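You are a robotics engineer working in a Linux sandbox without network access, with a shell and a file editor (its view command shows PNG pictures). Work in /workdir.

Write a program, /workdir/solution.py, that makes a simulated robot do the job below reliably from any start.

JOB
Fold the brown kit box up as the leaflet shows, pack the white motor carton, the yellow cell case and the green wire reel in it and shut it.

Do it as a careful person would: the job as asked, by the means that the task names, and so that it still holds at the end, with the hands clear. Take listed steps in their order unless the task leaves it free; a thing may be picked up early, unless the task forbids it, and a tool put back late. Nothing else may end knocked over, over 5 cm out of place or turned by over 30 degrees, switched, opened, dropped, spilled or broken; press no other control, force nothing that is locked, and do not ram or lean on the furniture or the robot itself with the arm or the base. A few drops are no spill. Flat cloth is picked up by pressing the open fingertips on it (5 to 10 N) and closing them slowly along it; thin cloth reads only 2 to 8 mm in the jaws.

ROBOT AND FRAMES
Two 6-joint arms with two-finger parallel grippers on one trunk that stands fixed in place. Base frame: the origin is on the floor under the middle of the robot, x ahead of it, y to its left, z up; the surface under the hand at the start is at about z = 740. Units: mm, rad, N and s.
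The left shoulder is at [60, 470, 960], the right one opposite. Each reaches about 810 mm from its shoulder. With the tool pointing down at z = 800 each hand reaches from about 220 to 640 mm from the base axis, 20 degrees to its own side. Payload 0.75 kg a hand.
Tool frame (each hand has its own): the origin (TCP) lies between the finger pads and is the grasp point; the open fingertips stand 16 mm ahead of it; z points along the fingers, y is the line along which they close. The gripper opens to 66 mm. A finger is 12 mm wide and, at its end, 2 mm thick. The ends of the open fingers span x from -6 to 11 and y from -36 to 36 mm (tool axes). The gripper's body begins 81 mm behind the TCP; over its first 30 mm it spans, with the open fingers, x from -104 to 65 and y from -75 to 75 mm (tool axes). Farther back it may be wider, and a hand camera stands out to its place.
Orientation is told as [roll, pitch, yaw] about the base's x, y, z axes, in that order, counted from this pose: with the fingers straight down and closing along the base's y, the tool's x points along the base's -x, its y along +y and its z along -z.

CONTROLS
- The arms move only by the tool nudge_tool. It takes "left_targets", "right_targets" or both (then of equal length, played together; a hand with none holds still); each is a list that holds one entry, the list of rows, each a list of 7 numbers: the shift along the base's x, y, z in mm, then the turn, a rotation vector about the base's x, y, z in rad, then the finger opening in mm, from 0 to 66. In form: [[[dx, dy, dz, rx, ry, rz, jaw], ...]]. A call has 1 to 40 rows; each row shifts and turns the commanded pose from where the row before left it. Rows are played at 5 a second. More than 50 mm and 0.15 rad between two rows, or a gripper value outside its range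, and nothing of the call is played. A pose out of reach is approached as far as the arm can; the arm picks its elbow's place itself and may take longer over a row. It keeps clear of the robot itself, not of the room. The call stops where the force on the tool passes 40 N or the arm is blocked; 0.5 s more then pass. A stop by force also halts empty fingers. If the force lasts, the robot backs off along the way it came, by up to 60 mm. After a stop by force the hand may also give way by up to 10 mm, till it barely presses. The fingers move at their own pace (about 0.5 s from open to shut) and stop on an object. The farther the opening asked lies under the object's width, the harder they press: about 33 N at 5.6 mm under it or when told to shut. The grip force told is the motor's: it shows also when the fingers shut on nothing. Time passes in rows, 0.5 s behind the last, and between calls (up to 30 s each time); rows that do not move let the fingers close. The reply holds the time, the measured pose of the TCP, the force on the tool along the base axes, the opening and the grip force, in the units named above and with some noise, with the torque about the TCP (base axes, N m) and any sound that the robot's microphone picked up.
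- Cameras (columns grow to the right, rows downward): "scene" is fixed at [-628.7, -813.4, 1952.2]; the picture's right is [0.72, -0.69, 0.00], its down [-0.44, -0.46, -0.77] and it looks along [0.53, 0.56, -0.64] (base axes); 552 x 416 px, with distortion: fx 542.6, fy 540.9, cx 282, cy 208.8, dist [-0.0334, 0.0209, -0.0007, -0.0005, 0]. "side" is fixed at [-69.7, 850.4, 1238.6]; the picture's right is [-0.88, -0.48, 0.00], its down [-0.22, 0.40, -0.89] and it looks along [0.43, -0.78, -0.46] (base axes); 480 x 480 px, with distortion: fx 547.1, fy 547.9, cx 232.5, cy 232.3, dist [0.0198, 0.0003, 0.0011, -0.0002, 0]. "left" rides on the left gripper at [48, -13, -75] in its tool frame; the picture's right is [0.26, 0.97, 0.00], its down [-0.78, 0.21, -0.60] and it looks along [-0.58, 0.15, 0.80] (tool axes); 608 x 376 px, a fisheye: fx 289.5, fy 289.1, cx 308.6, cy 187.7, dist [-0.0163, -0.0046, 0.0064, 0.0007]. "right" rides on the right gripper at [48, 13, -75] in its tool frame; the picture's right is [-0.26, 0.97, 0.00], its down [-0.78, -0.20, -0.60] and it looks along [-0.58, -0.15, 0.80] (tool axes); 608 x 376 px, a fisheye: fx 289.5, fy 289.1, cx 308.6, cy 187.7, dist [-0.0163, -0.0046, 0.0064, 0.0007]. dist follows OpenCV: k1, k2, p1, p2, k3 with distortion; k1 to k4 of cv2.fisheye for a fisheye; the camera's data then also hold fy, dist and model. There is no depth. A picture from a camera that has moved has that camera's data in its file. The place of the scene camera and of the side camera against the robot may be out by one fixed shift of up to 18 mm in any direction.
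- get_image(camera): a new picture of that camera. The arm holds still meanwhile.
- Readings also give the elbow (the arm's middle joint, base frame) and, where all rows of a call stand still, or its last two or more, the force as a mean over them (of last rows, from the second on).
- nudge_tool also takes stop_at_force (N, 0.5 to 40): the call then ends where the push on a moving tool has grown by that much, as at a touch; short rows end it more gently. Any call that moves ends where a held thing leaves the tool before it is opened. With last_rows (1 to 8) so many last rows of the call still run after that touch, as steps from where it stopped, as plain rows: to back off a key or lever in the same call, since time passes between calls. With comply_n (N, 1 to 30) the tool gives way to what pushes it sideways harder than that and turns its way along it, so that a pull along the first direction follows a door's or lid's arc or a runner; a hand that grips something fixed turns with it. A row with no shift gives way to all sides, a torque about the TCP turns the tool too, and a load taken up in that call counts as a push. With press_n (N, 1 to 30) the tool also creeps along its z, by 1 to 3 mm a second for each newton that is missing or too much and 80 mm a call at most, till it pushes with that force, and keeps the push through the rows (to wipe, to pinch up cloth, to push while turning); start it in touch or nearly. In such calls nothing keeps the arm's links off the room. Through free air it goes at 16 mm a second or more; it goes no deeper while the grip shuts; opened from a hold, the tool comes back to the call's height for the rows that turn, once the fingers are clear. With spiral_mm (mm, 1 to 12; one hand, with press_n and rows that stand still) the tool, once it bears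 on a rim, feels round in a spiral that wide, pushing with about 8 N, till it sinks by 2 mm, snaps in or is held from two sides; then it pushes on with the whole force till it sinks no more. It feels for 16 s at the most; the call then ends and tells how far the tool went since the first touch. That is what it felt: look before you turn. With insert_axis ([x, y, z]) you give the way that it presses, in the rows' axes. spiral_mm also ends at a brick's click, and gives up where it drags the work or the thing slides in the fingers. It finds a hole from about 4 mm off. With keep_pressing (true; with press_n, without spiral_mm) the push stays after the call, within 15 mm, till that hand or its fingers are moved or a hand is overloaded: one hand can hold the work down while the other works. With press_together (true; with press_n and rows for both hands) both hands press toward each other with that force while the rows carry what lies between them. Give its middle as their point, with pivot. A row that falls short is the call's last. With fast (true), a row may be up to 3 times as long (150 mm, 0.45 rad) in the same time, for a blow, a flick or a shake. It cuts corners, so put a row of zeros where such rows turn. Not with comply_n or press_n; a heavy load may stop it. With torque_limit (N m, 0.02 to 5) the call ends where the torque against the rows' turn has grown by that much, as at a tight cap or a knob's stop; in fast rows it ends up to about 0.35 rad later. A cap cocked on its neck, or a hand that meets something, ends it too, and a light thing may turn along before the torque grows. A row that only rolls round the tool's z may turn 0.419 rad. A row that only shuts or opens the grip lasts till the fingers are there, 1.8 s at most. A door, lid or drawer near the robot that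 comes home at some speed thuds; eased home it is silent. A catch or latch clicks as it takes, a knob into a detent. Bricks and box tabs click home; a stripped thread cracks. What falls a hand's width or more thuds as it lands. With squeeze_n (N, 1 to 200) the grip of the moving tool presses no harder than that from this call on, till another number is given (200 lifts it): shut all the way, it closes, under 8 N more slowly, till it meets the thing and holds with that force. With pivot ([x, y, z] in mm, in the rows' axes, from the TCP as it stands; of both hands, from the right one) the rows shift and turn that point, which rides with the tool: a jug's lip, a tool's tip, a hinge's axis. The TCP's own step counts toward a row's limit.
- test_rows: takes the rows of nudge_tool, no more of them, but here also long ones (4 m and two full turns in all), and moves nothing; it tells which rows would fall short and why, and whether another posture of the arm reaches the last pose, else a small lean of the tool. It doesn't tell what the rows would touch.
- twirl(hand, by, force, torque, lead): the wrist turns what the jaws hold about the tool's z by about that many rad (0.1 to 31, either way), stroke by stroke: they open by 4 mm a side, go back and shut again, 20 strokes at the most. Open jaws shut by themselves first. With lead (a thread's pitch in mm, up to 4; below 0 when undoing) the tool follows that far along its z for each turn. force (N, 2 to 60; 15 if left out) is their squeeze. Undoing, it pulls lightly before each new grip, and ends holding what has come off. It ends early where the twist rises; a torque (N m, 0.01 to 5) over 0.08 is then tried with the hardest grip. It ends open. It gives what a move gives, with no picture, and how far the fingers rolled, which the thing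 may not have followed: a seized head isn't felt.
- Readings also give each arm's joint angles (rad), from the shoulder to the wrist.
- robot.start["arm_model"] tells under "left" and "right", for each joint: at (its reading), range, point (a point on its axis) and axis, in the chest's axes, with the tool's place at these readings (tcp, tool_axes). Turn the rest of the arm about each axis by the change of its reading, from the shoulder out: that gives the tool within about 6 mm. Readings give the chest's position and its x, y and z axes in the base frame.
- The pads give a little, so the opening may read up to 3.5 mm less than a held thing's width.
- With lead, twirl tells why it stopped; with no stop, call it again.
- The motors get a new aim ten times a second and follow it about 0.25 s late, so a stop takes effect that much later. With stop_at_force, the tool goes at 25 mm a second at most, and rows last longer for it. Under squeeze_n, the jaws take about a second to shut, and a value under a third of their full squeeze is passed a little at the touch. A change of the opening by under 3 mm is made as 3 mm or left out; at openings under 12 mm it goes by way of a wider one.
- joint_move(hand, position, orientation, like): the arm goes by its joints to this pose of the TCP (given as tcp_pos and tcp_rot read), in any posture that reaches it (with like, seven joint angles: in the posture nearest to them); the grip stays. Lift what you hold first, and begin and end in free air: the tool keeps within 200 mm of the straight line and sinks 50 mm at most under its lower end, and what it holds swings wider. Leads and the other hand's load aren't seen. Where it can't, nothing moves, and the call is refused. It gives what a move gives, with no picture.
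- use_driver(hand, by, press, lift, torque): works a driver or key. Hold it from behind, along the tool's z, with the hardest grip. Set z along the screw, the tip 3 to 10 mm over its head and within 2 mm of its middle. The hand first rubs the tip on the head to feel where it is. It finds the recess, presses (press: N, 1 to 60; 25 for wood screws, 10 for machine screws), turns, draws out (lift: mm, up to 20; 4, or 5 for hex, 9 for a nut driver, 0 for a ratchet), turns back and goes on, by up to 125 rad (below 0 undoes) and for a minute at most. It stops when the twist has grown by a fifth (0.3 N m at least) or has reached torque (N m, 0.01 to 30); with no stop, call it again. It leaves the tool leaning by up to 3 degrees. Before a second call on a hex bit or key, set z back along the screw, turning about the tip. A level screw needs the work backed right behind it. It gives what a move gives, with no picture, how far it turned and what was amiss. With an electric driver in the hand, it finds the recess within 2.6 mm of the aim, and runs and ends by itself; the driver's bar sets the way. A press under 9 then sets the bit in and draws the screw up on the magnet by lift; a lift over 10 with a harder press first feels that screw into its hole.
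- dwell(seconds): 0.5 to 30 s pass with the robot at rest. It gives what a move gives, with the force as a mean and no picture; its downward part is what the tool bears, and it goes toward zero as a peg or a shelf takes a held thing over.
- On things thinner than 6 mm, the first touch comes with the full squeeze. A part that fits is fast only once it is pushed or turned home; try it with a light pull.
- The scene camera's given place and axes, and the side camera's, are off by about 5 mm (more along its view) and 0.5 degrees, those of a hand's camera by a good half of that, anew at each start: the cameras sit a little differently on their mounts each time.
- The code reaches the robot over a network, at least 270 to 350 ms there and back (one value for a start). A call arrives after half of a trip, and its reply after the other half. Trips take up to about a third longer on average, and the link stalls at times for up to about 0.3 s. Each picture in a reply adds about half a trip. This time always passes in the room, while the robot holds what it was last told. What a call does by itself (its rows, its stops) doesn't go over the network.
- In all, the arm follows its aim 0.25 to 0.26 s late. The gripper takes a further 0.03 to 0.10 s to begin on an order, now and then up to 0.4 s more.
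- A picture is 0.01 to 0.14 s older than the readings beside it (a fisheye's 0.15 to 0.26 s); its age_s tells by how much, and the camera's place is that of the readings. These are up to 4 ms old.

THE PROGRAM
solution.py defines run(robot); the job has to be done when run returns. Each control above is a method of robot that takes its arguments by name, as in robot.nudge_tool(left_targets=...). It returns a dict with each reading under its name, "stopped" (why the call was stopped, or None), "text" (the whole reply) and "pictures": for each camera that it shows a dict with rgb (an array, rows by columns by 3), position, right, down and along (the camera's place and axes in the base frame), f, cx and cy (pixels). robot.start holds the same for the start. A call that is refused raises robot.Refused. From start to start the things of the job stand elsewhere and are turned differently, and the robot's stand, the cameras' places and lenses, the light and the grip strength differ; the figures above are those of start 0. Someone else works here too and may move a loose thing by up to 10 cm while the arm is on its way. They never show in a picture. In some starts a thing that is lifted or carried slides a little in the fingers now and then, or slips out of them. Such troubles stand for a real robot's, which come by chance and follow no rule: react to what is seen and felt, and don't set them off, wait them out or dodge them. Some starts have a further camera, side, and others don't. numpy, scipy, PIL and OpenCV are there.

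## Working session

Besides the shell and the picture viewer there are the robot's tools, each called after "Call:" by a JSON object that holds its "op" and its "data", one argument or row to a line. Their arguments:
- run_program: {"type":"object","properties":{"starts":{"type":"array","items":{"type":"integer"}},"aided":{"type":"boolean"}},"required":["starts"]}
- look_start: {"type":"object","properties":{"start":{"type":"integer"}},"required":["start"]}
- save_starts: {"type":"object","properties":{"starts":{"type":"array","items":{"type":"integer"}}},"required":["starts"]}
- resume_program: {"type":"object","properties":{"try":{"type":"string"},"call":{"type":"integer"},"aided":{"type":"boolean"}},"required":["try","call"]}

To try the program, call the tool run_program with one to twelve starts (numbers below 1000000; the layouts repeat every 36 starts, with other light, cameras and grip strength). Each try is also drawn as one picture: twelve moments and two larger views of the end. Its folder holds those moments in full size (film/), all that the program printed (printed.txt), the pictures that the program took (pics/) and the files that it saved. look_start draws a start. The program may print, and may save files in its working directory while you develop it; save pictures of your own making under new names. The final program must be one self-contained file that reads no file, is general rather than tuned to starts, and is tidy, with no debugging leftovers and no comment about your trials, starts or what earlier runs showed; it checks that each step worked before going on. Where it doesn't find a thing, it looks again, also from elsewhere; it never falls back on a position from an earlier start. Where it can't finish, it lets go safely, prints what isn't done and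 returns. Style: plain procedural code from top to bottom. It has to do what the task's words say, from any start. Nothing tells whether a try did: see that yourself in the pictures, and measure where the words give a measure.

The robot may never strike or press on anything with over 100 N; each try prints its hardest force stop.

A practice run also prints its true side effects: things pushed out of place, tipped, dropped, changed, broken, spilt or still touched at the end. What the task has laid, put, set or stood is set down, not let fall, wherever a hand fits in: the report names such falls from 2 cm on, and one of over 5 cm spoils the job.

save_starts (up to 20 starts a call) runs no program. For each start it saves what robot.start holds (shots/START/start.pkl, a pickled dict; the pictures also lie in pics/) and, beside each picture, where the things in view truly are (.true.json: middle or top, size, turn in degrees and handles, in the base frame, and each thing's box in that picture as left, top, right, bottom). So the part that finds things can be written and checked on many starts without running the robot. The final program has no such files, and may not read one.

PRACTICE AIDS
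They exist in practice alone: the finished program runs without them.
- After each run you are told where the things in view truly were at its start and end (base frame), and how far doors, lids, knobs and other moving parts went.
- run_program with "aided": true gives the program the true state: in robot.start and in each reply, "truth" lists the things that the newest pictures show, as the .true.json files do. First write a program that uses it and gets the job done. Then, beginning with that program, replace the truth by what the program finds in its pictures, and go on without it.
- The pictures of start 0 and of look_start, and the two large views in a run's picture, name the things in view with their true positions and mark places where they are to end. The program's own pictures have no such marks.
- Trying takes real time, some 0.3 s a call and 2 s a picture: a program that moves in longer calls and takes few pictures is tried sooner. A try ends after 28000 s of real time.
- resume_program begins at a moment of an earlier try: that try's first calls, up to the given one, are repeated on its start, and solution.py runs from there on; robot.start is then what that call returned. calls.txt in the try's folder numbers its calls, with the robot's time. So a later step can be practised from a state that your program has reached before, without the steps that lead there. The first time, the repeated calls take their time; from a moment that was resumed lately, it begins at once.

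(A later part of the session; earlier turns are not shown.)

```bash
cd /workdir; wc -l src/*.py; cat src/p1_head.py src/p2_move.py
```

```text
  145 src/p1_head.py
  164 src/p2_move.py
  292 src/p3_see.py
   55 src/p4_find.py
  182 src/p5_look.py
  299 src/p6_fold.py
  195 src/p7_pack.py
  107 src/p8_run.py
 1439 total
"""Fold the kit box, pack the motor carton, the cell case and the wire reel in it, and shut it.

Lengths are in mm, forces in N and the box's angles in degrees. The box frame has its origin under the middle of the
box's bottom, +Y toward the lid and z up from the table. The hand cameras do all the looking.
"""
from itertools import product

import cv2
import numpy as np
from scipy.optimize import least_squares
from scipy.spatial.transform import Rotation

TABLE = 740.0
SIDE = {'left': 1, 'right': -1}
OTHER = {'left': 'right', 'right': 'left'}
TIP = np.array([3.0, 0.0, 16.0])                        # midway between the fingertips, in the tool frame
JOINT_LOW = np.array([-3.04, -1.80, 0.05, -3.04, -1.82, -3.04])
JOINT_HIGH = np.array([3.02, 1.19, 3.07, 3.02, 2.16, 3.02])
STIFFNESS = np.array([130, 200, 600, 36, 100, 25.0])    # N m for each rad
SAG = np.array([0, 3, 1.55, 12.8, 8.1, 60]) / 1000      # rad for each N m of the arm's weight
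DEAD_BAND = np.array([2.4, 7.6, 6.3, 1.75, 3.7, 3.4]) / 1000    # rad by which friction lets a joint trail its command
LOADED_BAND = np.array([0, 1.48, 0.17, 0, 0, 0]) / 1000         # and so much more for each N m that it bears

LINK = {}       # the robot, its last reply, and whether left and right are swapped for a box that lies end for end
ARM = {}        # for each hand: its commanded pose, its aim and its calibration
BOX = {}        # the box's place (x, y, yaw) and the angle of each crease
ITEM = {}       # for each item on the table: x, y, yaw


class Trouble(Exception):
    """A step did not work."""


# ---------------------------------------------------------------- geometry and kinematics

def turn(axis, degrees):
    c, s = np.cos(np.radians(degrees)), np.sin(np.radians(degrees))
    return np.array({'x': [[1, 0, 0], [0, c, -s], [0, s, c]], 'y': [[c, 0, s], [0, 1, 0], [-s, 0, c]],
                     'z': [[c, -s, 0], [s, c, 0], [0, 0, 1]]}[axis])


def rotation(vector):
    return cv2.Rodrigues(np.asarray(vector, float))[0]


def rotvec(matrix):
    return Rotation.from_matrix(matrix).as_rotvec()


def unit(v):
    return np.asarray(v, float) / (np.linalg.norm(v, axis=-1, keepdims=True) + 1e-9)


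def heading(degrees):
    return np.array([np.cos(np.radians(degrees)), np.sin(np.radians(degrees))])


def wrapped(degrees):
    return (degrees + 180) % 360 - 180


def lean(toward, tilt, roll=0):
    """Fingers down, tilted toward a heading. At roll 0 they close across it and the camera looks along it."""
    return turn('z', toward) @ turn('y', 180 - tilt) @ turn('z', roll)


def between(keys, steps):
    """Rows that lead through the given keys, so many steps from each to the next."""
    keys = np.array(keys, float)
    times = np.linspace(0, len(keys) - 1, (len(keys) - 1) * steps + 1)[1:]
    return np.array([np.interp(times, np.arange(len(keys)), column) for column in keys.T]).T


def shoulder(hand):
    return np.array([60.0, 470.0 * SIDE[hand], 960.0])


def chain(hand, q):
    """The TCP, the tool's axes, and a point and an axis for each joint."""
    s, d = -SIDE[hand], np.degrees(q)
    base = turn('z', s * d[0])
    upper = base @ turn('y', d[1])
    fore = upper @ turn('y', d[2])
    twist = fore @ turn('z', s * d[3])
    tool = twist @ turn('y', d[4]) @ turn('z', s * d[5])
    elbow = shoulder(hand) + upper @ [60, 0, 300]
    wrist = elbow + fore @ [0, 0, 300]
    points = np.array([shoulder(hand), shoulder(hand), elbow, wrist, wrist, wrist])
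    axes = np.array([s * base[:, 2], base[:, 1], base[:, 1], s * fore[:, 2], twist[:, 1], s * tool[:, 2]])
    return wrist + 199.7 * tool[:, 2], tool, points, axes


def forward(hand, q):
    return chain(hand, q)[:2]


def inverse(hand, tcp, axes, like=None):
    """Joint angles for a pose of the TCP, or None out of reach."""
    s, upper, bend = -SIDE[hand], np.hypot(60, 300), np.arctan2(60, 300)
    wrist = tcp - 199.7 * axes[:, 2] - shoulder(hand)
    far = np.linalg.norm(wrist)
    at_shoulder = (far ** 2 + upper ** 2 - 300 ** 2) / (2 * far * upper)
    at_elbow = (far ** 2 - upper ** 2 - 300 ** 2) / (2 * upper * 300)
    if max(abs(at_shoulder), abs(at_elbow)) > 1:
        return None
    q1 = np.arctan2(wrist[1], wrist[0])
    q2 = np.arctan2(np.hypot(*wrist[:2]), wrist[2]) - np.arccos(at_shoulder) - bend
    q3 = np.arccos(at_elbow) + bend
    m = (turn('z', np.degrees(q1)) @ turn('y', np.degrees(q2 + q3))).T @ axes
    q = np.array([s * q1, q2, q3, s * np.arctan2(m[1, 2], m[0, 2]), np.arccos(np.clip(m[2, 2], -1, 1)),
                  s * np.arctan2(m[2, 1], -m[2, 0])])
    flipped = np.r_[q[:3], q[3] - np.copysign(np.pi, q[3]), -q[4], q[5] - np.copysign(np.pi, q[5])]
    return flipped if like is not None and np.abs(flipped - like).sum() < np.abs(q - like).sum() else q


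def joint_torques(hand, q, force, at):
    """Torques that a force at a point of the tool takes."""
    tcp, tool, points, axes = chain(hand, q)
    return (np.cross(tcp + tool @ at - points, force) * axes).sum(1) / 1000


def weight(hand, q):
    """The torque of the arm's own weight on each joint."""
    _, tool, points, axes = chain(hand, q)
    links = (((points[1] + points[2]) / 2, 0.8, 2), ((points[2] + points[3]) / 2, 0.9, 3),
             (points[3] + 110 * tool[:, 2] - 12 * tool[:, 0], 1.1, 6))
    return sum((np.cross(middle - points, [0, 0, -9.81 * mass]) * axes).sum(1) * (np.arange(6) < bearers)
               for middle, mass, bearers in links) / 1000


def comfortable(hand, tip, axes):
    """Whether the arm takes this pose well clear of its limits and of a straight wrist."""
    q = inverse(hand, tip - axes @ TIP, axes)
    return q is not None and q[1] < 1.15 and q[2] > 0.42 and abs(q[3]) < 1.7 and 0.3 < q[4] < 2.05 and abs(q[5]) < 2.9


def eased(hand, tip, axes, pitch=1.09):
    """The pose, leant away from the shoulder as far as it takes to keep the upper arm's pitch within this bound."""
    across, strains = np.cross(unit((tip - shoulder(hand)) * [1, 1, 0]), [0, 0, 1]), []
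    while len(strains) < 45 and 0 not in strains:
        leant = rotation(across * np.radians(len(strains))) @ axes
        q = inverse(hand, tip - leant @ TIP, leant)
        strains.append(9 if q is None else max(q[1] - pitch, 0.62 - q[2], 0))
    return tip, rotation(across * np.radians(np.argmin(strains))) @ axes


# ---------------------------------------------------------------- moving the arms

def call(control, **arguments):
    """Calls the robot and keeps its readings and the sounds that it has picked up, which may come with any reply."""
    reply = LINK['reply'] = getattr(LINK['robot'], control)(**arguments)
    LINK['heard'] += str(reply.get('heard', ''))
    return reply


def real(hand):
    return hand if LINK['mirror'] > 0 else OTHER[hand]


def joints(hand):
    return np.delete(np.array(LINK['reply'][real(hand) + '_joint angles'], float), 2)


def gap(hand):
    return float(np.clip(LINK['reply'][real(hand) + '_finger_gap'], 0, 66))


def tip_pose(hand, q):
    tcp, axes = forward(hand, q + ARM[hand]['calibration'][:6])
    return tcp + axes @ TIP, axes


def aim(hand):
    return tip_pose(hand, ARM[hand]['q'])


def reset_command(hand):
    """After a stop the robot commands the pose it stands in; the next free moves correct what is left."""
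    q = joints(hand)
    ARM[hand].update(q=q, command=forward(hand, q - 0.85 * SAG * weight(hand, q)), rests=0)


def take_over(mirror):
    """Starts afresh. With mirror -1 the program works in the room's mirror image, with the hands swapped."""
    LINK['mirror'] = mirror
    for hand in SIDE:
        ARM[hand] = {'calibration': np.zeros(12), 'way': np.zeros(6), 'push': np.zeros(3), 'jaw': 66,
                     'brightest': -9, 'load': None}
        reset_command(hand)


def command_row(hand, tip, axes, jaw, push=(0, 0, 0), at=TIP):
    """A row that brings the fingertips truly there and pushes so at a point of the tool, for all the arm's give."""
    arm, push = ARM[hand], np.array(push, float)
    offsets = arm['calibration'][:6]
    q = inverse(hand, tip - axes @ TIP, axes, arm['q'] + offsets)
    if q is None or (q - offsets < JOINT_LOW).any() or (q - offsets > JOINT_HIGH).any():
        raise Trouble(f'the {real(hand)} hand cannot reach the place')
    step = q - offsets - arm['q'] + 0.25 * joint_torques(hand, q, push - arm['push'], at) / STIFFNESS
    moved = np.clip(np.abs(step) / 0.0015, 0, 1)
    way = (1 - moved) * arm['way'] + moved * np.sign(step)
    arm.update(q=q - offsets, way=way, push=push, jaw=jaw, last=(tip, axes, jaw, push, at))
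    own = weight(hand, q)
    band = DEAD_BAND + LOADED_BAND * np.abs(own - joint_torques(hand, q, push, at))
    if push[2] < -7:    # a firm press has to outweigh the shoulder's friction while that joint lifts
        push = push + [0, 0, 800 * min(0, way[1]) * STIFFNESS[1] * band[1] / np.hypot(*(tip - shoulder(hand))[:2])]
    lead = band * way + joint_torques(hand, q, push, at) / STIFFNESS - SAG * own
    (old_tcp, old_axes), (tcp, tool) = arm['command'], forward(hand, arm['q'] + lead)
    shift, spin = tcp - old_tcp, rotvec(tool @ old_axes.T)
    shift, spin = unit(shift) * min(np.linalg.norm(shift), 49), unit(spin) * min(np.linalg.norm(spin), 0.148)
    arm['command'] = old_tcp + shift, rotation(spin) @ old_axes
    m = LINK['mirror']
    return np.r_[shift * [1, m, 1], spin * [m, 1, m], jaw].tolist()


def has_eased_off():
    """Whether a hand that should press hard hardly presses: overloaded between two calls, the robot lets up untold."""
    return any(ARM[hand]['push'][2] < -18 and LINK['reply'][real(hand) + '_force'][2] < 6 for hand in SIDE)


def follow(paths, **options):
    """Plays each hand's path of (tip, axes, jaw[, push[, at]]); a shorter path holds its end."""
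    count = max(len(path) for path in paths.values())
    paths = {hand: (path + path[-1:] * count)[:count] for hand, path in paths.items()}
    for start in range(0, count, 40):
        kept = {hand: dict(ARM[hand]) for hand in paths}
        try:
            rows = {real(hand) + '_targets': [[command_row(hand, *pose) for pose in path[start:start + 40]]]
                    for hand, path in paths.items()}
            if 'would fall short' in call('test_rows', **rows)['text']:
                raise Trouble('a pose is out of reach')
            reply = call('nudge_tool', **rows, **options)
        except (Trouble, LINK['robot'].Refused) as why:
            ARM.update(kept)
            raise Trouble(str(why)) from None
        stop = (reply['stopped'] or 'out of reach' in reply['text'] and 'a pose was out of reach'
                or has_eased_off() and 'the robot has eased off')
        if stop:
            for hand in SIDE:
                reset_command(hand)
            if 'left the tool' not in stop:
                raise Trouble(stop)
            played = start + int(stop.split('row ')[1].split()[0])
            return follow({hand: paths[hand][min(played, count - 1):] if hand in paths else [ARM[hand]['last']]
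                           for hand in SIDE}, **options)


def straight(start, end, jaw, twist=0.1):
    shift, spin = end[0] - start[0], rotvec(end[1] @ start[1].T)
    count = int(max(np.linalg.norm(shift) / 35, np.linalg.norm(spin) / twist)) + 1
    return [(start[0] + shift * k, rotation(spin * k) @ start[1], jaw) for k in np.arange(1, count + 1) / count]


def swing(hand, start, end, jaw):
    """A free path whose turn follows the joints, so that the wrist never wraps round."""
    first = inverse(hand, start[0] - start[1] @ TIP, start[1], ARM[hand]['q'])
    last = inverse(hand, end[0] - end[1] @ TIP, end[1])
    if first is None or last is None:
        raise Trouble(f'the {real(hand)} hand cannot reach the place')
    poses = [forward(hand, first + (last - first) * k)[1] for k in np.linspace(0, 1, 9)]
    spin = sum(np.linalg.norm(rotvec(a @ b.T)) for a, b in zip(poses, poses[1:]))
    count = int(max(np.linalg.norm(end[0] - start[0]) / 35, spin / 0.11)) + 1
    return [(start[0] + (end[0] - start[0]) * k, forward(hand, first + (last - first) * k)[1], jaw)
            for k in np.arange(1, count + 1) / count]


def correct_command(hand, before):
    """Learns from where a free hand has come to rest: a little from each joint that moved, all from a large error."""
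    arm, q = ARM[hand], joints(hand)
    error = q - arm['q']
    arm['rests'] = 1 if np.linalg.norm(tip_pose(hand, q)[0] - aim(hand)[0]) > 13 else arm['rests'] + 1
    if arm['rests'] > 1:
        telling = (np.abs(arm['way']) > 0.9) & (np.abs(q - before) > 0.001)
        error = np.clip(error, -0.02, 0.02) * telling / min(arm['rests'], 4)
    (tcp, axes), (wanted, wanted_axes) = forward(hand, arm['q'] + error), forward(hand, arm['q'])
    arm['command'] = arm['command'][0] + tcp - wanted, axes @ wanted_axes.T @ arm['command'][1]


def travel(goals, height=845):
    """Takes each hand up, over and down to its (tip, axes, jaw)."""
    paths, before = {}, {hand: joints(hand) for hand in goals}
    for hand, (tip, axes, jaw, *_) in goals.items():
        here = aim(hand)
        above = eased(hand, np.r_[here[0][:2], max(here[0][2], height)], here[1])
        over = eased(hand, np.r_[tip[:2], max(tip[2], height)], axes)
        path = straight(here, above, ARM[hand]['jaw']) + swing(hand, above, over, jaw) + straight(over, (tip, axes), jaw)
        path = [here] + [(*eased(hand, *step[:2]), step[2]) for step in path[:-1]] + path[-1:] * 2
        paths[hand] = [step for a, b in zip(path, path[1:]) for step in straight(a, b, b[2], 0.135)]
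    follow(paths)
    for hand in goals:
        correct_command(hand, before[hand])


def lift(hand, rise=60, jaw=None):
    tip, axes = aim(hand)
    jaw = ARM[hand]['jaw'] if jaw is None else jaw
    follow({hand: [(*eased(hand, tip + [0, 0, z], axes), jaw) for z in (0, 0, 6, rise / 3 + 4, rise * 2 / 3, rise)]})


def watching(hand, spot, toward, tilt, distance, roll=0):
    """The hand's pose from which its camera sees a spot of the table in the part that the open fingers leave free."""
    axes = lean(toward, tilt, roll)
    eye = np.r_[spot[:2], TABLE] - axes @ turn('y', -14) @ [0, 0, distance]
    return (*eased(hand, eye + axes @ (TIP - [48, 0, -75]), axes), 66)


def take_picture(hand):
    return make_view(hand, call('get_image', camera=real(hand))['pictures'][real(hand)])
```

```bash
cd /workdir; cat dev/wrapper.py; cat dev/harness.py; cat dev/ed.py; cat dev/dry.py; cat dev/dry2.py; cat dev/l.sh
```

```text
import sys; sys.path.insert(0,'/workdir/dev')
import harness
def run(robot): harness.go(robot,'')
"""dev wrapper round the final program: logging, truth, resume. MODE: 'truth' replaces what look() finds."""
import sys,pickle,glob,copy,time,traceback; sys.path.insert(0,'/workdir/dev')
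import numpy as np, cv2, off, boxm
F=off.load(); H=dict(n=0,rec=[],true=None,items={},pics=0); T0=time.time()
NAMES={'wire reel':'green wire reel','motor carton':'white motor carton','cell case':'yellow cell case'}
OLD={n:n.replace('front ear','fear').replace('back ear','bear') for n in list(F.PANELS)[1:]}
def log(*a):
    with open('log.txt','a') as f: print(*a,file=f)
def f1(v,n=1): return '['+' '.join(f'{a:.{n}f}' for a in v)+']'
def state(): return copy.deepcopy(dict(ARM={h:{k:v for k,v in a.items() if k!='brightest'} for h,a in F.ARM.items()},BOX=F.BOX,ITEM=F.ITEM,mirror=F.LINK['mirror'],true=H['true'],items=H['items'],off=H.get('off'),seen=F.LINK.get('seen')))
def true_box():
    b=H['true']; m=F.LINK['mirror']
    if not b: return None
    sw=lambda n:n if m>0 or n[-1] not in'+-' else n[:-1]+('-' if n[-1]=='+' else '+')
    return dict(x=b['x'],y=b['y']*m,yaw=np.degrees(b['yaw']) if m>0 else 180-np.degrees(b['yaw']),**{n:np.degrees(b.get(OLD[sw(n)],0)) for n in OLD})
def true_item(n):
    t=H['items'].get(n); m=F.LINK['mirror']; return t and np.array([t['centre'][0],t['centre'][1]*m,t['yaw']*m,t['centre'][2],t['tilt']])
def fresh(n): return OLD[n if F.LINK['mirror']>0 or n[-1] not in'+-' else n[:-1]+('-' if n[-1]=='+' else '+')] in H['fresh']
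def take_truth(r):
    if 'truth' in r:
        T={t['name']:t for t in r['truth']}; H['true']=boxm.box_from_truth(T,H['true']); H['T']=T; H.setdefault('fresh',set()).update(k for k,v in boxm.TN.items() if 'brown kit box '+v in T)
        H['items'].update({n:T[m] for n,m in NAMES.items() if m in T})
def where():
    f=[x for x in traceback.extract_stack() if x.filename.endswith('final.py') and x.name not in('follow','travel','lift','work','take_picture','both_pictures','<lambda>','<listcomp>','both')]
    return (f[-1].name+':'+str(f[-1].lineno)) if f else '-'
class Proxy:
    def __init__(s,robot): s.r=robot; s.start=robot.start; s.Refused=robot.Refused
    def nudge_tool(s,**kw):
        k=H.get('split'); keys=[a for a in kw if a.endswith('_targets')]; n=len(kw[keys[0]][0])
        if not k or any(x.name in('travel','pin','lift') for x in traceback.extract_stack()[-4:]): return s.one(**kw)
        text=''
        for i in range(0,n,k):
            r=s.one(**{**kw,**{a:[kw[a][0][i:i+k]] for a in keys}}); text+=r['text']; s.get_image(H.get('cam','scene')); t=true_box(); log('      row',min(i+k,n),f1([t['x'],t['y'],t['yaw']%360]),angles(t))
            if r['stopped']: break
        return {**r,'text':text}
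    def one(s,**kw):
        try: r=s.r.nudge_tool(**kw)
        except s.Refused as e: H['n']+=1; log(H['n'],where(),'REFUSED',str(e)[:200]); raise
        H['n']+=1; F.LINK['reply']=r; out=[]; tb=true_box() if 0 else F.BOX; B=F.turn('z',tb.get('yaw',0))
        for h in F.SIDE:
            if F.real(h)+'_targets' in kw:
                p,R=F.tip_pose(h,F.joints(h)); a,Ra=F.aim(h); f=np.array(r[F.real(h)+'_force'])*[1,F.LINK['mirror'],1]
                out.append(f"{h[0]} {f1(F.local(p) if F.BOX else p)} d{f1((p-a)@B)} r{f1(np.degrees(F.rotvec(R@Ra.T))@B)} F{f1(f@B,0)} g{F.gap(h)}")
        extra=[l for l in r['text'].split('\n') if l and not l.startswith(('t:','left_','right_','chest','left joints','right joints','stop'))]
        free=any(x.name=='travel' for x in traceback.extract_stack()[-5:])
        log(H['n'],('go ' if free else '')+where(),' | '.join(out),(r['stopped'] or '')[:90],extra or '')
        H['rec'].append(dict(kind='move',n=H['n'],free=free,at=where(),r={k:v for k,v in r.items() if k not in('pictures','truth')},hands=[h for h in F.SIDE if F.real(h)+'_targets' in kw],st=state())); return r
    def test_rows(s,**kw):
        r=s.r.test_rows(**kw); H['n']+=1
        if 'fall short' in r['text']: log(H['n'],where(),'TEST',r['text'][:300])
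        elif not H.get('shown'): H['shown']=1; log('test says',r['text'][:300])
        return r
    def dwell(s,**kw): H['n']+=1; return s.r.dwell(**kw)
    def get_image(s,camera):
        r=s.r.get_image(camera=camera); H['n']+=1; take_truth(r); p=dict(r['pictures'][camera]); p['rgb']=cv2.imencode('.png',p['rgb'])[1]
        H['rec'].append(dict(kind='pic',n=H['n'],cam=camera,at=where(),pic=p,st=state(),box=true_box(),items={n:true_item(n) for n in NAMES})); return r
def angles(b,t=None): return ' '.join(f"{OLD[n]}={b[n]:.0f}"+(f"/{t[n]:.0f}"+'?'*(not fresh(n)) if t else '') for n in OLD if abs(b[n])>3 or t and abs(t[n])>3)
def checkpoint():
    H['rec'].append(dict(kind='mark',n=H['n'],st=state(),bright={h:F.ARM[h]['brightest'] for h in F.SIDE} if not any(x['kind']=='mark' for x in H['rec']) else None,r={k:v for k,v in F.LINK['reply'].items() if k not in('pictures','truth')}))
def install(mode):
    look0,cal0,solve0,find0=F.look,F.calibrate,F.solve_calibration,F.find_item
    def look(*c):
        before=dict(F.BOX); seen=dict(F.LINK['seen']); H['fresh']=set(); v=look0(*c); t=true_box(); b=F.BOX
        H['rec'].append(dict(kind='look',n=H['n'],before=before,after=dict(b),changed=c,true=t,fresh=[n for n in OLD if fresh(n)],seen=seen))
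        if t:
            log(H['n'],'LOOK',c,f1([t['x'],t['y'],t['yaw']%360]),'err',f1([b['x']-t['x'],b['y']-t['y'],F.wrapped(b['yaw']-t['yaw'])]),angles(b,t))
            if 'truth' in mode:
                o=H.get('off',np.zeros(2)); e=np.array([b['x']-t['x'],b['y']-t['y']])-o; b.update({n:t[n] for n in OLD if fresh(n)})
                if np.abs(e).max()>5 or abs(F.wrapped(b['yaw']-t['yaw']))>2: log('   LOOK pose replaced'); b.update(x=t['x']+o[0],y=t['y']+o[1],yaw=t['yaw'])
                F.LINK['seen']=dict(b)
        else: log(H['n'],'LOOK',c,f1([b['x'],b['y'],b['yaw']%360]),angles(b))
        checkpoint(); return v
    def solve(views):
        r=solve0(views); t=true_box(); b=F.BOX
        log(H['n'],'CAL',len(views),' '.join(f'{h[0]}{m:.1f}' for h,m in r),'err',t and f1([b['x']-t['x'],b['y']-t['y'],F.wrapped(b['yaw']-t['yaw'])]))
        if t: H['off']=np.array([b['x']-t['x'],b['y']-t['y']])
        for h in F.SIDE: c=F.ARM[h]['calibration']; log('   ',h,f1(c[:6]*1000),f1(c[6:9]),f1(c[9:]*1000))
        return r
    def find(view,name,*a):
        p,s=find0(view,name,*a); t=true_item(name)
        if a: log(H['n'],'ITEM',name,f1(p),f'{s:.2f}','true',t is not None and f1(t))
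        return p,s
    def glance(h):
        b0=dict(F.BOX)
        try: glance0(h)
        finally:
            t=true_box(); b=F.BOX; o=H.get('off',np.zeros(2))
            log(H['n'],'GLANCE',h,'moved',f1([b[k]-b0[k] for k in('x','y','yaw')]),'err',t and f1([b['x']-t['x']-o[0],b['y']-t['y']-o[1],F.wrapped(b['yaw']-t['yaw'])]))
    glance0=F.glance; F.glance=glance
    F.look,F.solve_calibration,F.find_item=look,solve,find
def go(robot,mode='',run=None,then=None):
    """run: folder number to resume from (at the robot's current call); then: what to do instead of F.run"""
    install(mode); P=Proxy(robot); take_truth(robot.start)
    try:
        if robot.start['t']>0 and run:
            rec=pickle.load(open(glob.glob(f"/workdir/runs/{run[0]}_start{__import__(chr(111)+chr(115)).getcwd().split(chr(116))[-1]}/rec.pkl")[0],'rb')); marks=[x for x in rec if x['kind']=='mark']; x=[x for x in marks if x['n']==run[1]][-1]; st=x['st']
            F.LINK.update(robot=P,reply=x['r'],heard='',pressed=False,mirror=st['mirror']); F.ARM.update(st['ARM']); F.BOX.update(st['BOX']); F.ITEM.update(st['ITEM']); H.update(n=run[1],true=st['true'],items=st['items'],off=st['off']); F.LINK['seen']=st['seen']
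            for h in F.SIDE: F.ARM[h]['brightest']=marks[0]['bright'][h]
            checkpoint(); then()
        elif then: F.LINK.update(robot=P,reply=robot.start,heard='',pressed=False); F.take_over(1); then()
        else: F.run(P)
    except F.Trouble as e: log('TROUBLE',e); print('trouble',e)
    except Exception: log(traceback.format_exc()); raise
    finally: log('wall',round(time.time()-T0),'t',F.LINK['reply']['t']); pickle.dump(H['rec'],open('rec.pkl','wb'))
def T(tag,names=('front','top','inner','front ear+','front ear-'),cam='scene'):
    F.LINK['robot'].get_image(cam); t=true_box(); log('   T',tag,f1([t['x'],t['y'],t['yaw']%360]),' '.join(f'{t[n]:.0f}' for n in names))
def ex(code): F.__dict__.update(T=T,H=H,log=log,checkpoint=checkpoint,f1=f1,true_box=true_box); exec(compile(code,'final.py','exec'),F.__dict__)
import glob
def sub(old,new,count=1):
    hits=[f for f in sorted(glob.glob('/workdir/src/p*.py')) if old in open(f).read()]
    assert len(hits)==1,(len(hits),old[:70]); s=open(hits[0]).read(); assert count==0 or s.count(old)==count,(s.count(old),old[:70]); open(hits[0],'w').write(s.replace(old,new))
def func(name,new):
    import re
    for f in sorted(glob.glob('/workdir/src/p*.py')):
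        s=open(f).read(); m=re.search(r'^def '+name+r'\(.*?(?=^\S|\Z)',s[:],re.S|re.M)
        if m:
            a=s.index('def '+name+'(') if s.startswith('def '+name+'(') else s.index('\ndef '+name+'(')+1; r=re.search(r'\n(?=\S)',s[a:]); b=a+r.end() if r else len(s)
            tail='\n\n\n' if r else '\n\n'
            open(f,'w').write(s[:a]+(new.strip('\n')+tail if new.strip() else '')+s[b:]); return
    raise KeyError(name)
"""kinematic dry run of the folding and packing steps with a perfect look: python dev/dry.py [dx dy dyaw]"""
import sys,os; sys.path.insert(0,'/workdir/dev')
import numpy as np, off, cam, mock, coll
F=off.load(); os.makedirs('/tmp/mock',exist_ok=True); os.chdir('/tmp/mock')
d=[float(a) for a in sys.argv[1:4]] or [0,0,0]; s=int(sys.argv[4]) if len(sys.argv)>4 else 14
st=cam.start(s); T=cam.truth(s); m=mock.Mock(st,[]); import traceback,builtins
def pr(*a): f=[x for x in traceback.extract_stack() if x.filename.endswith('final.py') and x.name not in('follow','travel','lift')]; builtins.print(f[-1].name,f[-1].lineno,*a[2:])
mock.print=pr
F.LINK.update(robot=m,reply=st,heard='',pressed=False); F.take_over(1)
def gap(h):
    n=[x.name for x in traceback.extract_stack()]
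    if 'start_flap' in n: return 55
    if 'check_hold' in n: return sys._getframe(1).f_locals['width']
    return 3 if 'fold_ear' in n else 9
F.gap=gap
from scipy.spatial import cKDTree
CELLS=np.argwhere(F.PANEL_MAP[::4,::4]<255)*4; CP=F.PANEL_MAP[CELLS[:,0],CELLS[:,1]]; CX=np.c_[CELLS[:,::-1]-400.,np.zeros(len(CELLS))]; fol0=F.follow
def follow(paths,**k):
    n=max(len(p) for p in paths.values()); P={h:(paths[h]+paths[h][-1:]*n)[:n] if h in paths else [(*F.aim(h),F.ARM[h]['jaw'])]*n for h in F.SIDE}
    A,O=F.placed(F.BOX); tree=cKDTree(np.einsum('nij,nj->ni',A[CP],CX)+O[CP]); w=(99,); b=(99,); low=(99,); q2=0
    for i in range(n):
        C={h:coll.parts(h,P[h][i][0]-P[h][i][1]@F.TIP,P[h][i][1],P[h][i][2]) for h in F.SIDE}; w=min(w,coll.handgap(C['left'],C['right']))
        for h in paths:
            for part,v in C[h].items():
                if part[0]!='f': dd,j=tree.query(v); b=min(b,(dd.min(),h,part,list(F.PANELS)[CP[j[dd.argmin()]]])); low=min(low,(v[:,2].min()-740,h,part))
    out=[t%v for t,v,lim in (('aim hands %.0f %s %s',w,20),('box %.0f %s %s %s',b,10),('low %.0f %s %s',low,12)) if v[0]<lim] 
    if out: pr(0,0,out)
    return fol0(paths,**k)
F.follow=follow; st['left_gripper_force']=st['right_gripper_force']=10; m.start.update(st)
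F.take_picture=lambda h:None; F.fit_box=lambda v,b,*a:(b,0,100,100); look0=F.look
def look(*c):
    if F.BOX['front']>40: F.BOX.update(front=90,top=90,inner=90)
    if any(F.lies_at(p,1) for p in (F.WORK,F.FRONT_WORK,F.LID_WORK,F.TRAY)):
        for k,v in zip(('x','y','yaw'),d): F.BOX[k]+=v
    F.travel({h:F.post(h) for h in F.SIDE})
F.look=look; F.find_item=lambda v,n,*a:(F.ITEM[n],2*(F.BOX['back']<80))
b=T['brown kit box']; F.BOX.update(dict.fromkeys(list(F.PANELS)[1:],0.),x=b['centre'][0],y=b['centre'][1],yaw=b['yaw'])
for n,k in {'wire reel':'green wire reel','motor carton':'white motor carton','cell case':'yellow cell case'}.items(): F.ITEM[n]=np.r_[T[k]['centre'][:2],T[k]['yaw']]
F.LINK['seen']=dict(F.BOX); F.look(); F.fold_tray(); F.crease_lid(); F.pack(); F.shut(); print('ok',m.n,'calls',round(m.t))
"""margins of the commanded poses (platform, reach, joint limits) over real calibrations and box offsets: python dry2.py [n] [steps]"""
import sys,glob,pickle,traceback,itertools; sys.path.insert(0,'/workdir/dev')
import numpy as np, off, cam, coll
from scipy.spatial import ConvexHull, cKDTree
F=off.load(); st=cam.start(14); rng=np.random.default_rng(1); N=int(sys.argv[1]); steps=sys.argv[2:] or ['fold_tray','crease_lid','pack','shut']
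try: CAL=pickle.load(open('/workdir/cache/cals.pkl','rb'))
except Exception:
    CAL=[{h:[x for x in pickle.load(open(f,'rb')) if x['kind']=='mark'][-1]['st']['ARM'][h]['calibration'] for h in F.SIDE} for f in sorted(glob.glob('/workdir/runs/09[459]_start*/rec.pkl'))]; pickle.dump(CAL,open('/workdir/cache/cals.pkl','wb'))
PTS={(h,j):np.concatenate(list(coll.parts(h,np.zeros(3),np.eye(3),j).values()))[::2] for h in F.SIDE for j in range(0,67,6)}
W={}; DS=[]
def where():
    f=[x for x in traceback.extract_stack() if x.filename.endswith('final.py') and x.name not in('follow','travel','lift','work','<lambda>','<listcomp>','<genexpr>','both')]
    a=[x.f_locals.get('name','') for x,_ in traceback.walk_stack(sys._getframe()) if x.f_code.co_name in('bend_flap','fold_ear','carry')]
    return (f[-1].name if f else 'post')+' '+(a[0] if a else '')
def note(k,w,v): W.setdefault((w,k),{}); W[w,k][RUN]=min(W[w,k].get(RUN,999),v)
class R:
    class Refused(Exception): pass
    def rep(s): return {**st,'text':'','stopped':None,'left_gripper_force':10,'right_gripper_force':10,**{h+'_joint angles':list(np.insert(F.ARM[h]['q'],2,0)) for h in F.SIDE}}
    def test_rows(s,**k): return {'text':''}
    def dwell(s,**k): return s.rep()
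    def nudge_tool(s,**k): return s.rep()
row0=F.command_row
def row(h,*a):
    try: r=row0(h,*a)
    except F.Trouble: 
        q=F.inverse(h,a[0]-a[1]@F.TIP,a[1],F.ARM[h]['q']); m=q is not None and np.r_[q-F.ARM[h]['calibration'][:6]-F.JOINT_LOW,F.JOINT_HIGH-q+F.ARM[h]['calibration'][:6]]
        note('ik',CUR+' '+h[0]+(' far' if q is None else ' '+'-+'[m.argmin()//6]+str(m.argmin()%6)),-1); return [0]*7
    p,A=F.ARM[h]['command']; v=PTS[h,int(r[6]/6+.5)*6]@A.T+p; w=CUR+' '+h[0]
    note('platform',w,(np.hypot(np.maximum(v[:,0]-178,0),np.maximum(v[:,2]-830,0))+np.minimum(0,np.maximum(v[:,0]-178,v[:,2]-830))).min())
    note('reach',w,606-np.linalg.norm(p-199.7*A[:,2]-F.shoulder(h))); q=F.inverse(h,p,A,F.ARM[h]['q'])
    if q is not None: m=np.r_[q-F.JOINT_LOW,F.JOINT_HIGH-q]; note('limit',w+' '+'-+'[m.argmin()//6]+str(m.argmin()%6),100*m.min())
    return r
F.command_row=row; fol0=F.follow
def follow(*a,**k):
    global CUR; CUR=where(); fol0(*a,**k)
F.follow=follow
def gap(h):
    n=[x.name for x in traceback.extract_stack()]
    return 55 if 'start_flap' in n else sys._getframe(1).f_locals['width'] if 'check_hold' in n else 3 if 'fold_ear' in n else 9
F.gap=gap; F.take_picture=lambda h:None; F.fit_box=lambda v,b,*a:(b,0,100,100); F.find_item=lambda v,n,*a:(F.ITEM[n],2*(F.BOX['back']<80))
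def look(*c):
    if F.BOX['front']>40: F.BOX.update(front=90,top=90,inner=90)
    F.travel({h:F.post(h) for h in F.SIDE})
F.look=look; bring0=F.bring_to
def bring(place,within=10):
    bring0(place,within); F.BOX.update({k:place[k]+s*m for k,s,m in zip(('x','y','yaw'),D,(within-.1,within-.1,within/3.65))})
F.bring_to=bring
for RUN in range(N):
    F.LINK.update(robot=R(),reply=st,heard='',pressed=False); F.take_over(1); D=rng.choice([-1,1,-1,1,0],3); DS.append(D)
    for h in F.SIDE: F.ARM[h]['calibration']=CAL[RUN%len(CAL)][h]
    F.BOX.update(dict.fromkeys(list(F.PANELS)[1:],0.),**F.WORK); F.ITEM.update({'wire reel':np.array([400,400,0.]),'motor carton':np.array([500,400,30.]),'cell case':np.array([400,-400,0.])}); F.LINK['seen']=dict(F.BOX)
    if steps[0]!='fold_tray': F.BOX.update({k:90 for k in F.BOX if k.startswith(('side','front','top','inner','back ear'))})
    if steps[0] in('pack','shut'): F.BOX.update(F.TRAY,back=38,lid=16,flap=97,**{'wing+':75,'wing-':75})
    if steps[0]=='drag':
        b=cam.truth(RUN%36)['brown kit box']; m=abs(F.wrapped(b['yaw']))<90; F.BOX.update(x=b['centre'][0]+(RUN>35)*rng.uniform(-60,60),y=b['centre'][1]*(-1 if m else 1)+(RUN>35)*rng.uniform(-70,70),yaw=180-b['yaw'] if m else b['yaw']); F.drag=lambda:F.drag_blank(F.WORK)
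    look()
    try:
        for s in steps: getattr(F,s)()
    except F.Trouble as e: print(RUN,e)
for (w,k),v in W.items():
    ds=np.array([DS[i] for i in v]); v=np.array(list(v.values())); lim={'platform':10,'reach':2,'limit':0,'ik':0}[k]
    if v.min()<lim: print(f'{w:28s}{k:9s} min {v.min():.0f} under {lim}: {(v<lim).sum()}/{N}  under 0: {(v<0).sum()}',ds[v<lim].mean(0).round(1))
# log of a run without free moves: sh dev/l.sh RUN|- [regex] [lo hi]
python - "$@" <<'P'
import sys,glob,re
d=sorted(glob.glob('/workdir/runs/*'))[-1] if sys.argv[1]=='-' else glob.glob("/workdir/runs/*"+sys.argv[1].replace("/","_start")+("" if "/" in sys.argv[1] else "_*"))[0]
pat=sys.argv[2] if len(sys.argv)>2 else '.'; lo=int(sys.argv[3]) if len(sys.argv)>3 else 0; hi=int(sys.argv[4]) if len(sys.argv)>4 else 99999; print('==',d[14:])
for l in open(d+'/log.txt'):
    w=l.split()
    if not w or not re.search(pat,l) or (w[0].isdigit() and (not lo<=int(w[0])<=hi or (w[1]=='go' and 'go' not in pat and 'stopped' not in l and 'REFUSED' not in l))): continue
    print(re.sub(r'\.0\b','',l.rstrip()).replace('the force on the tool passed its limit','force')[:int(__import__("os").environ.get("W",230))])
P
```

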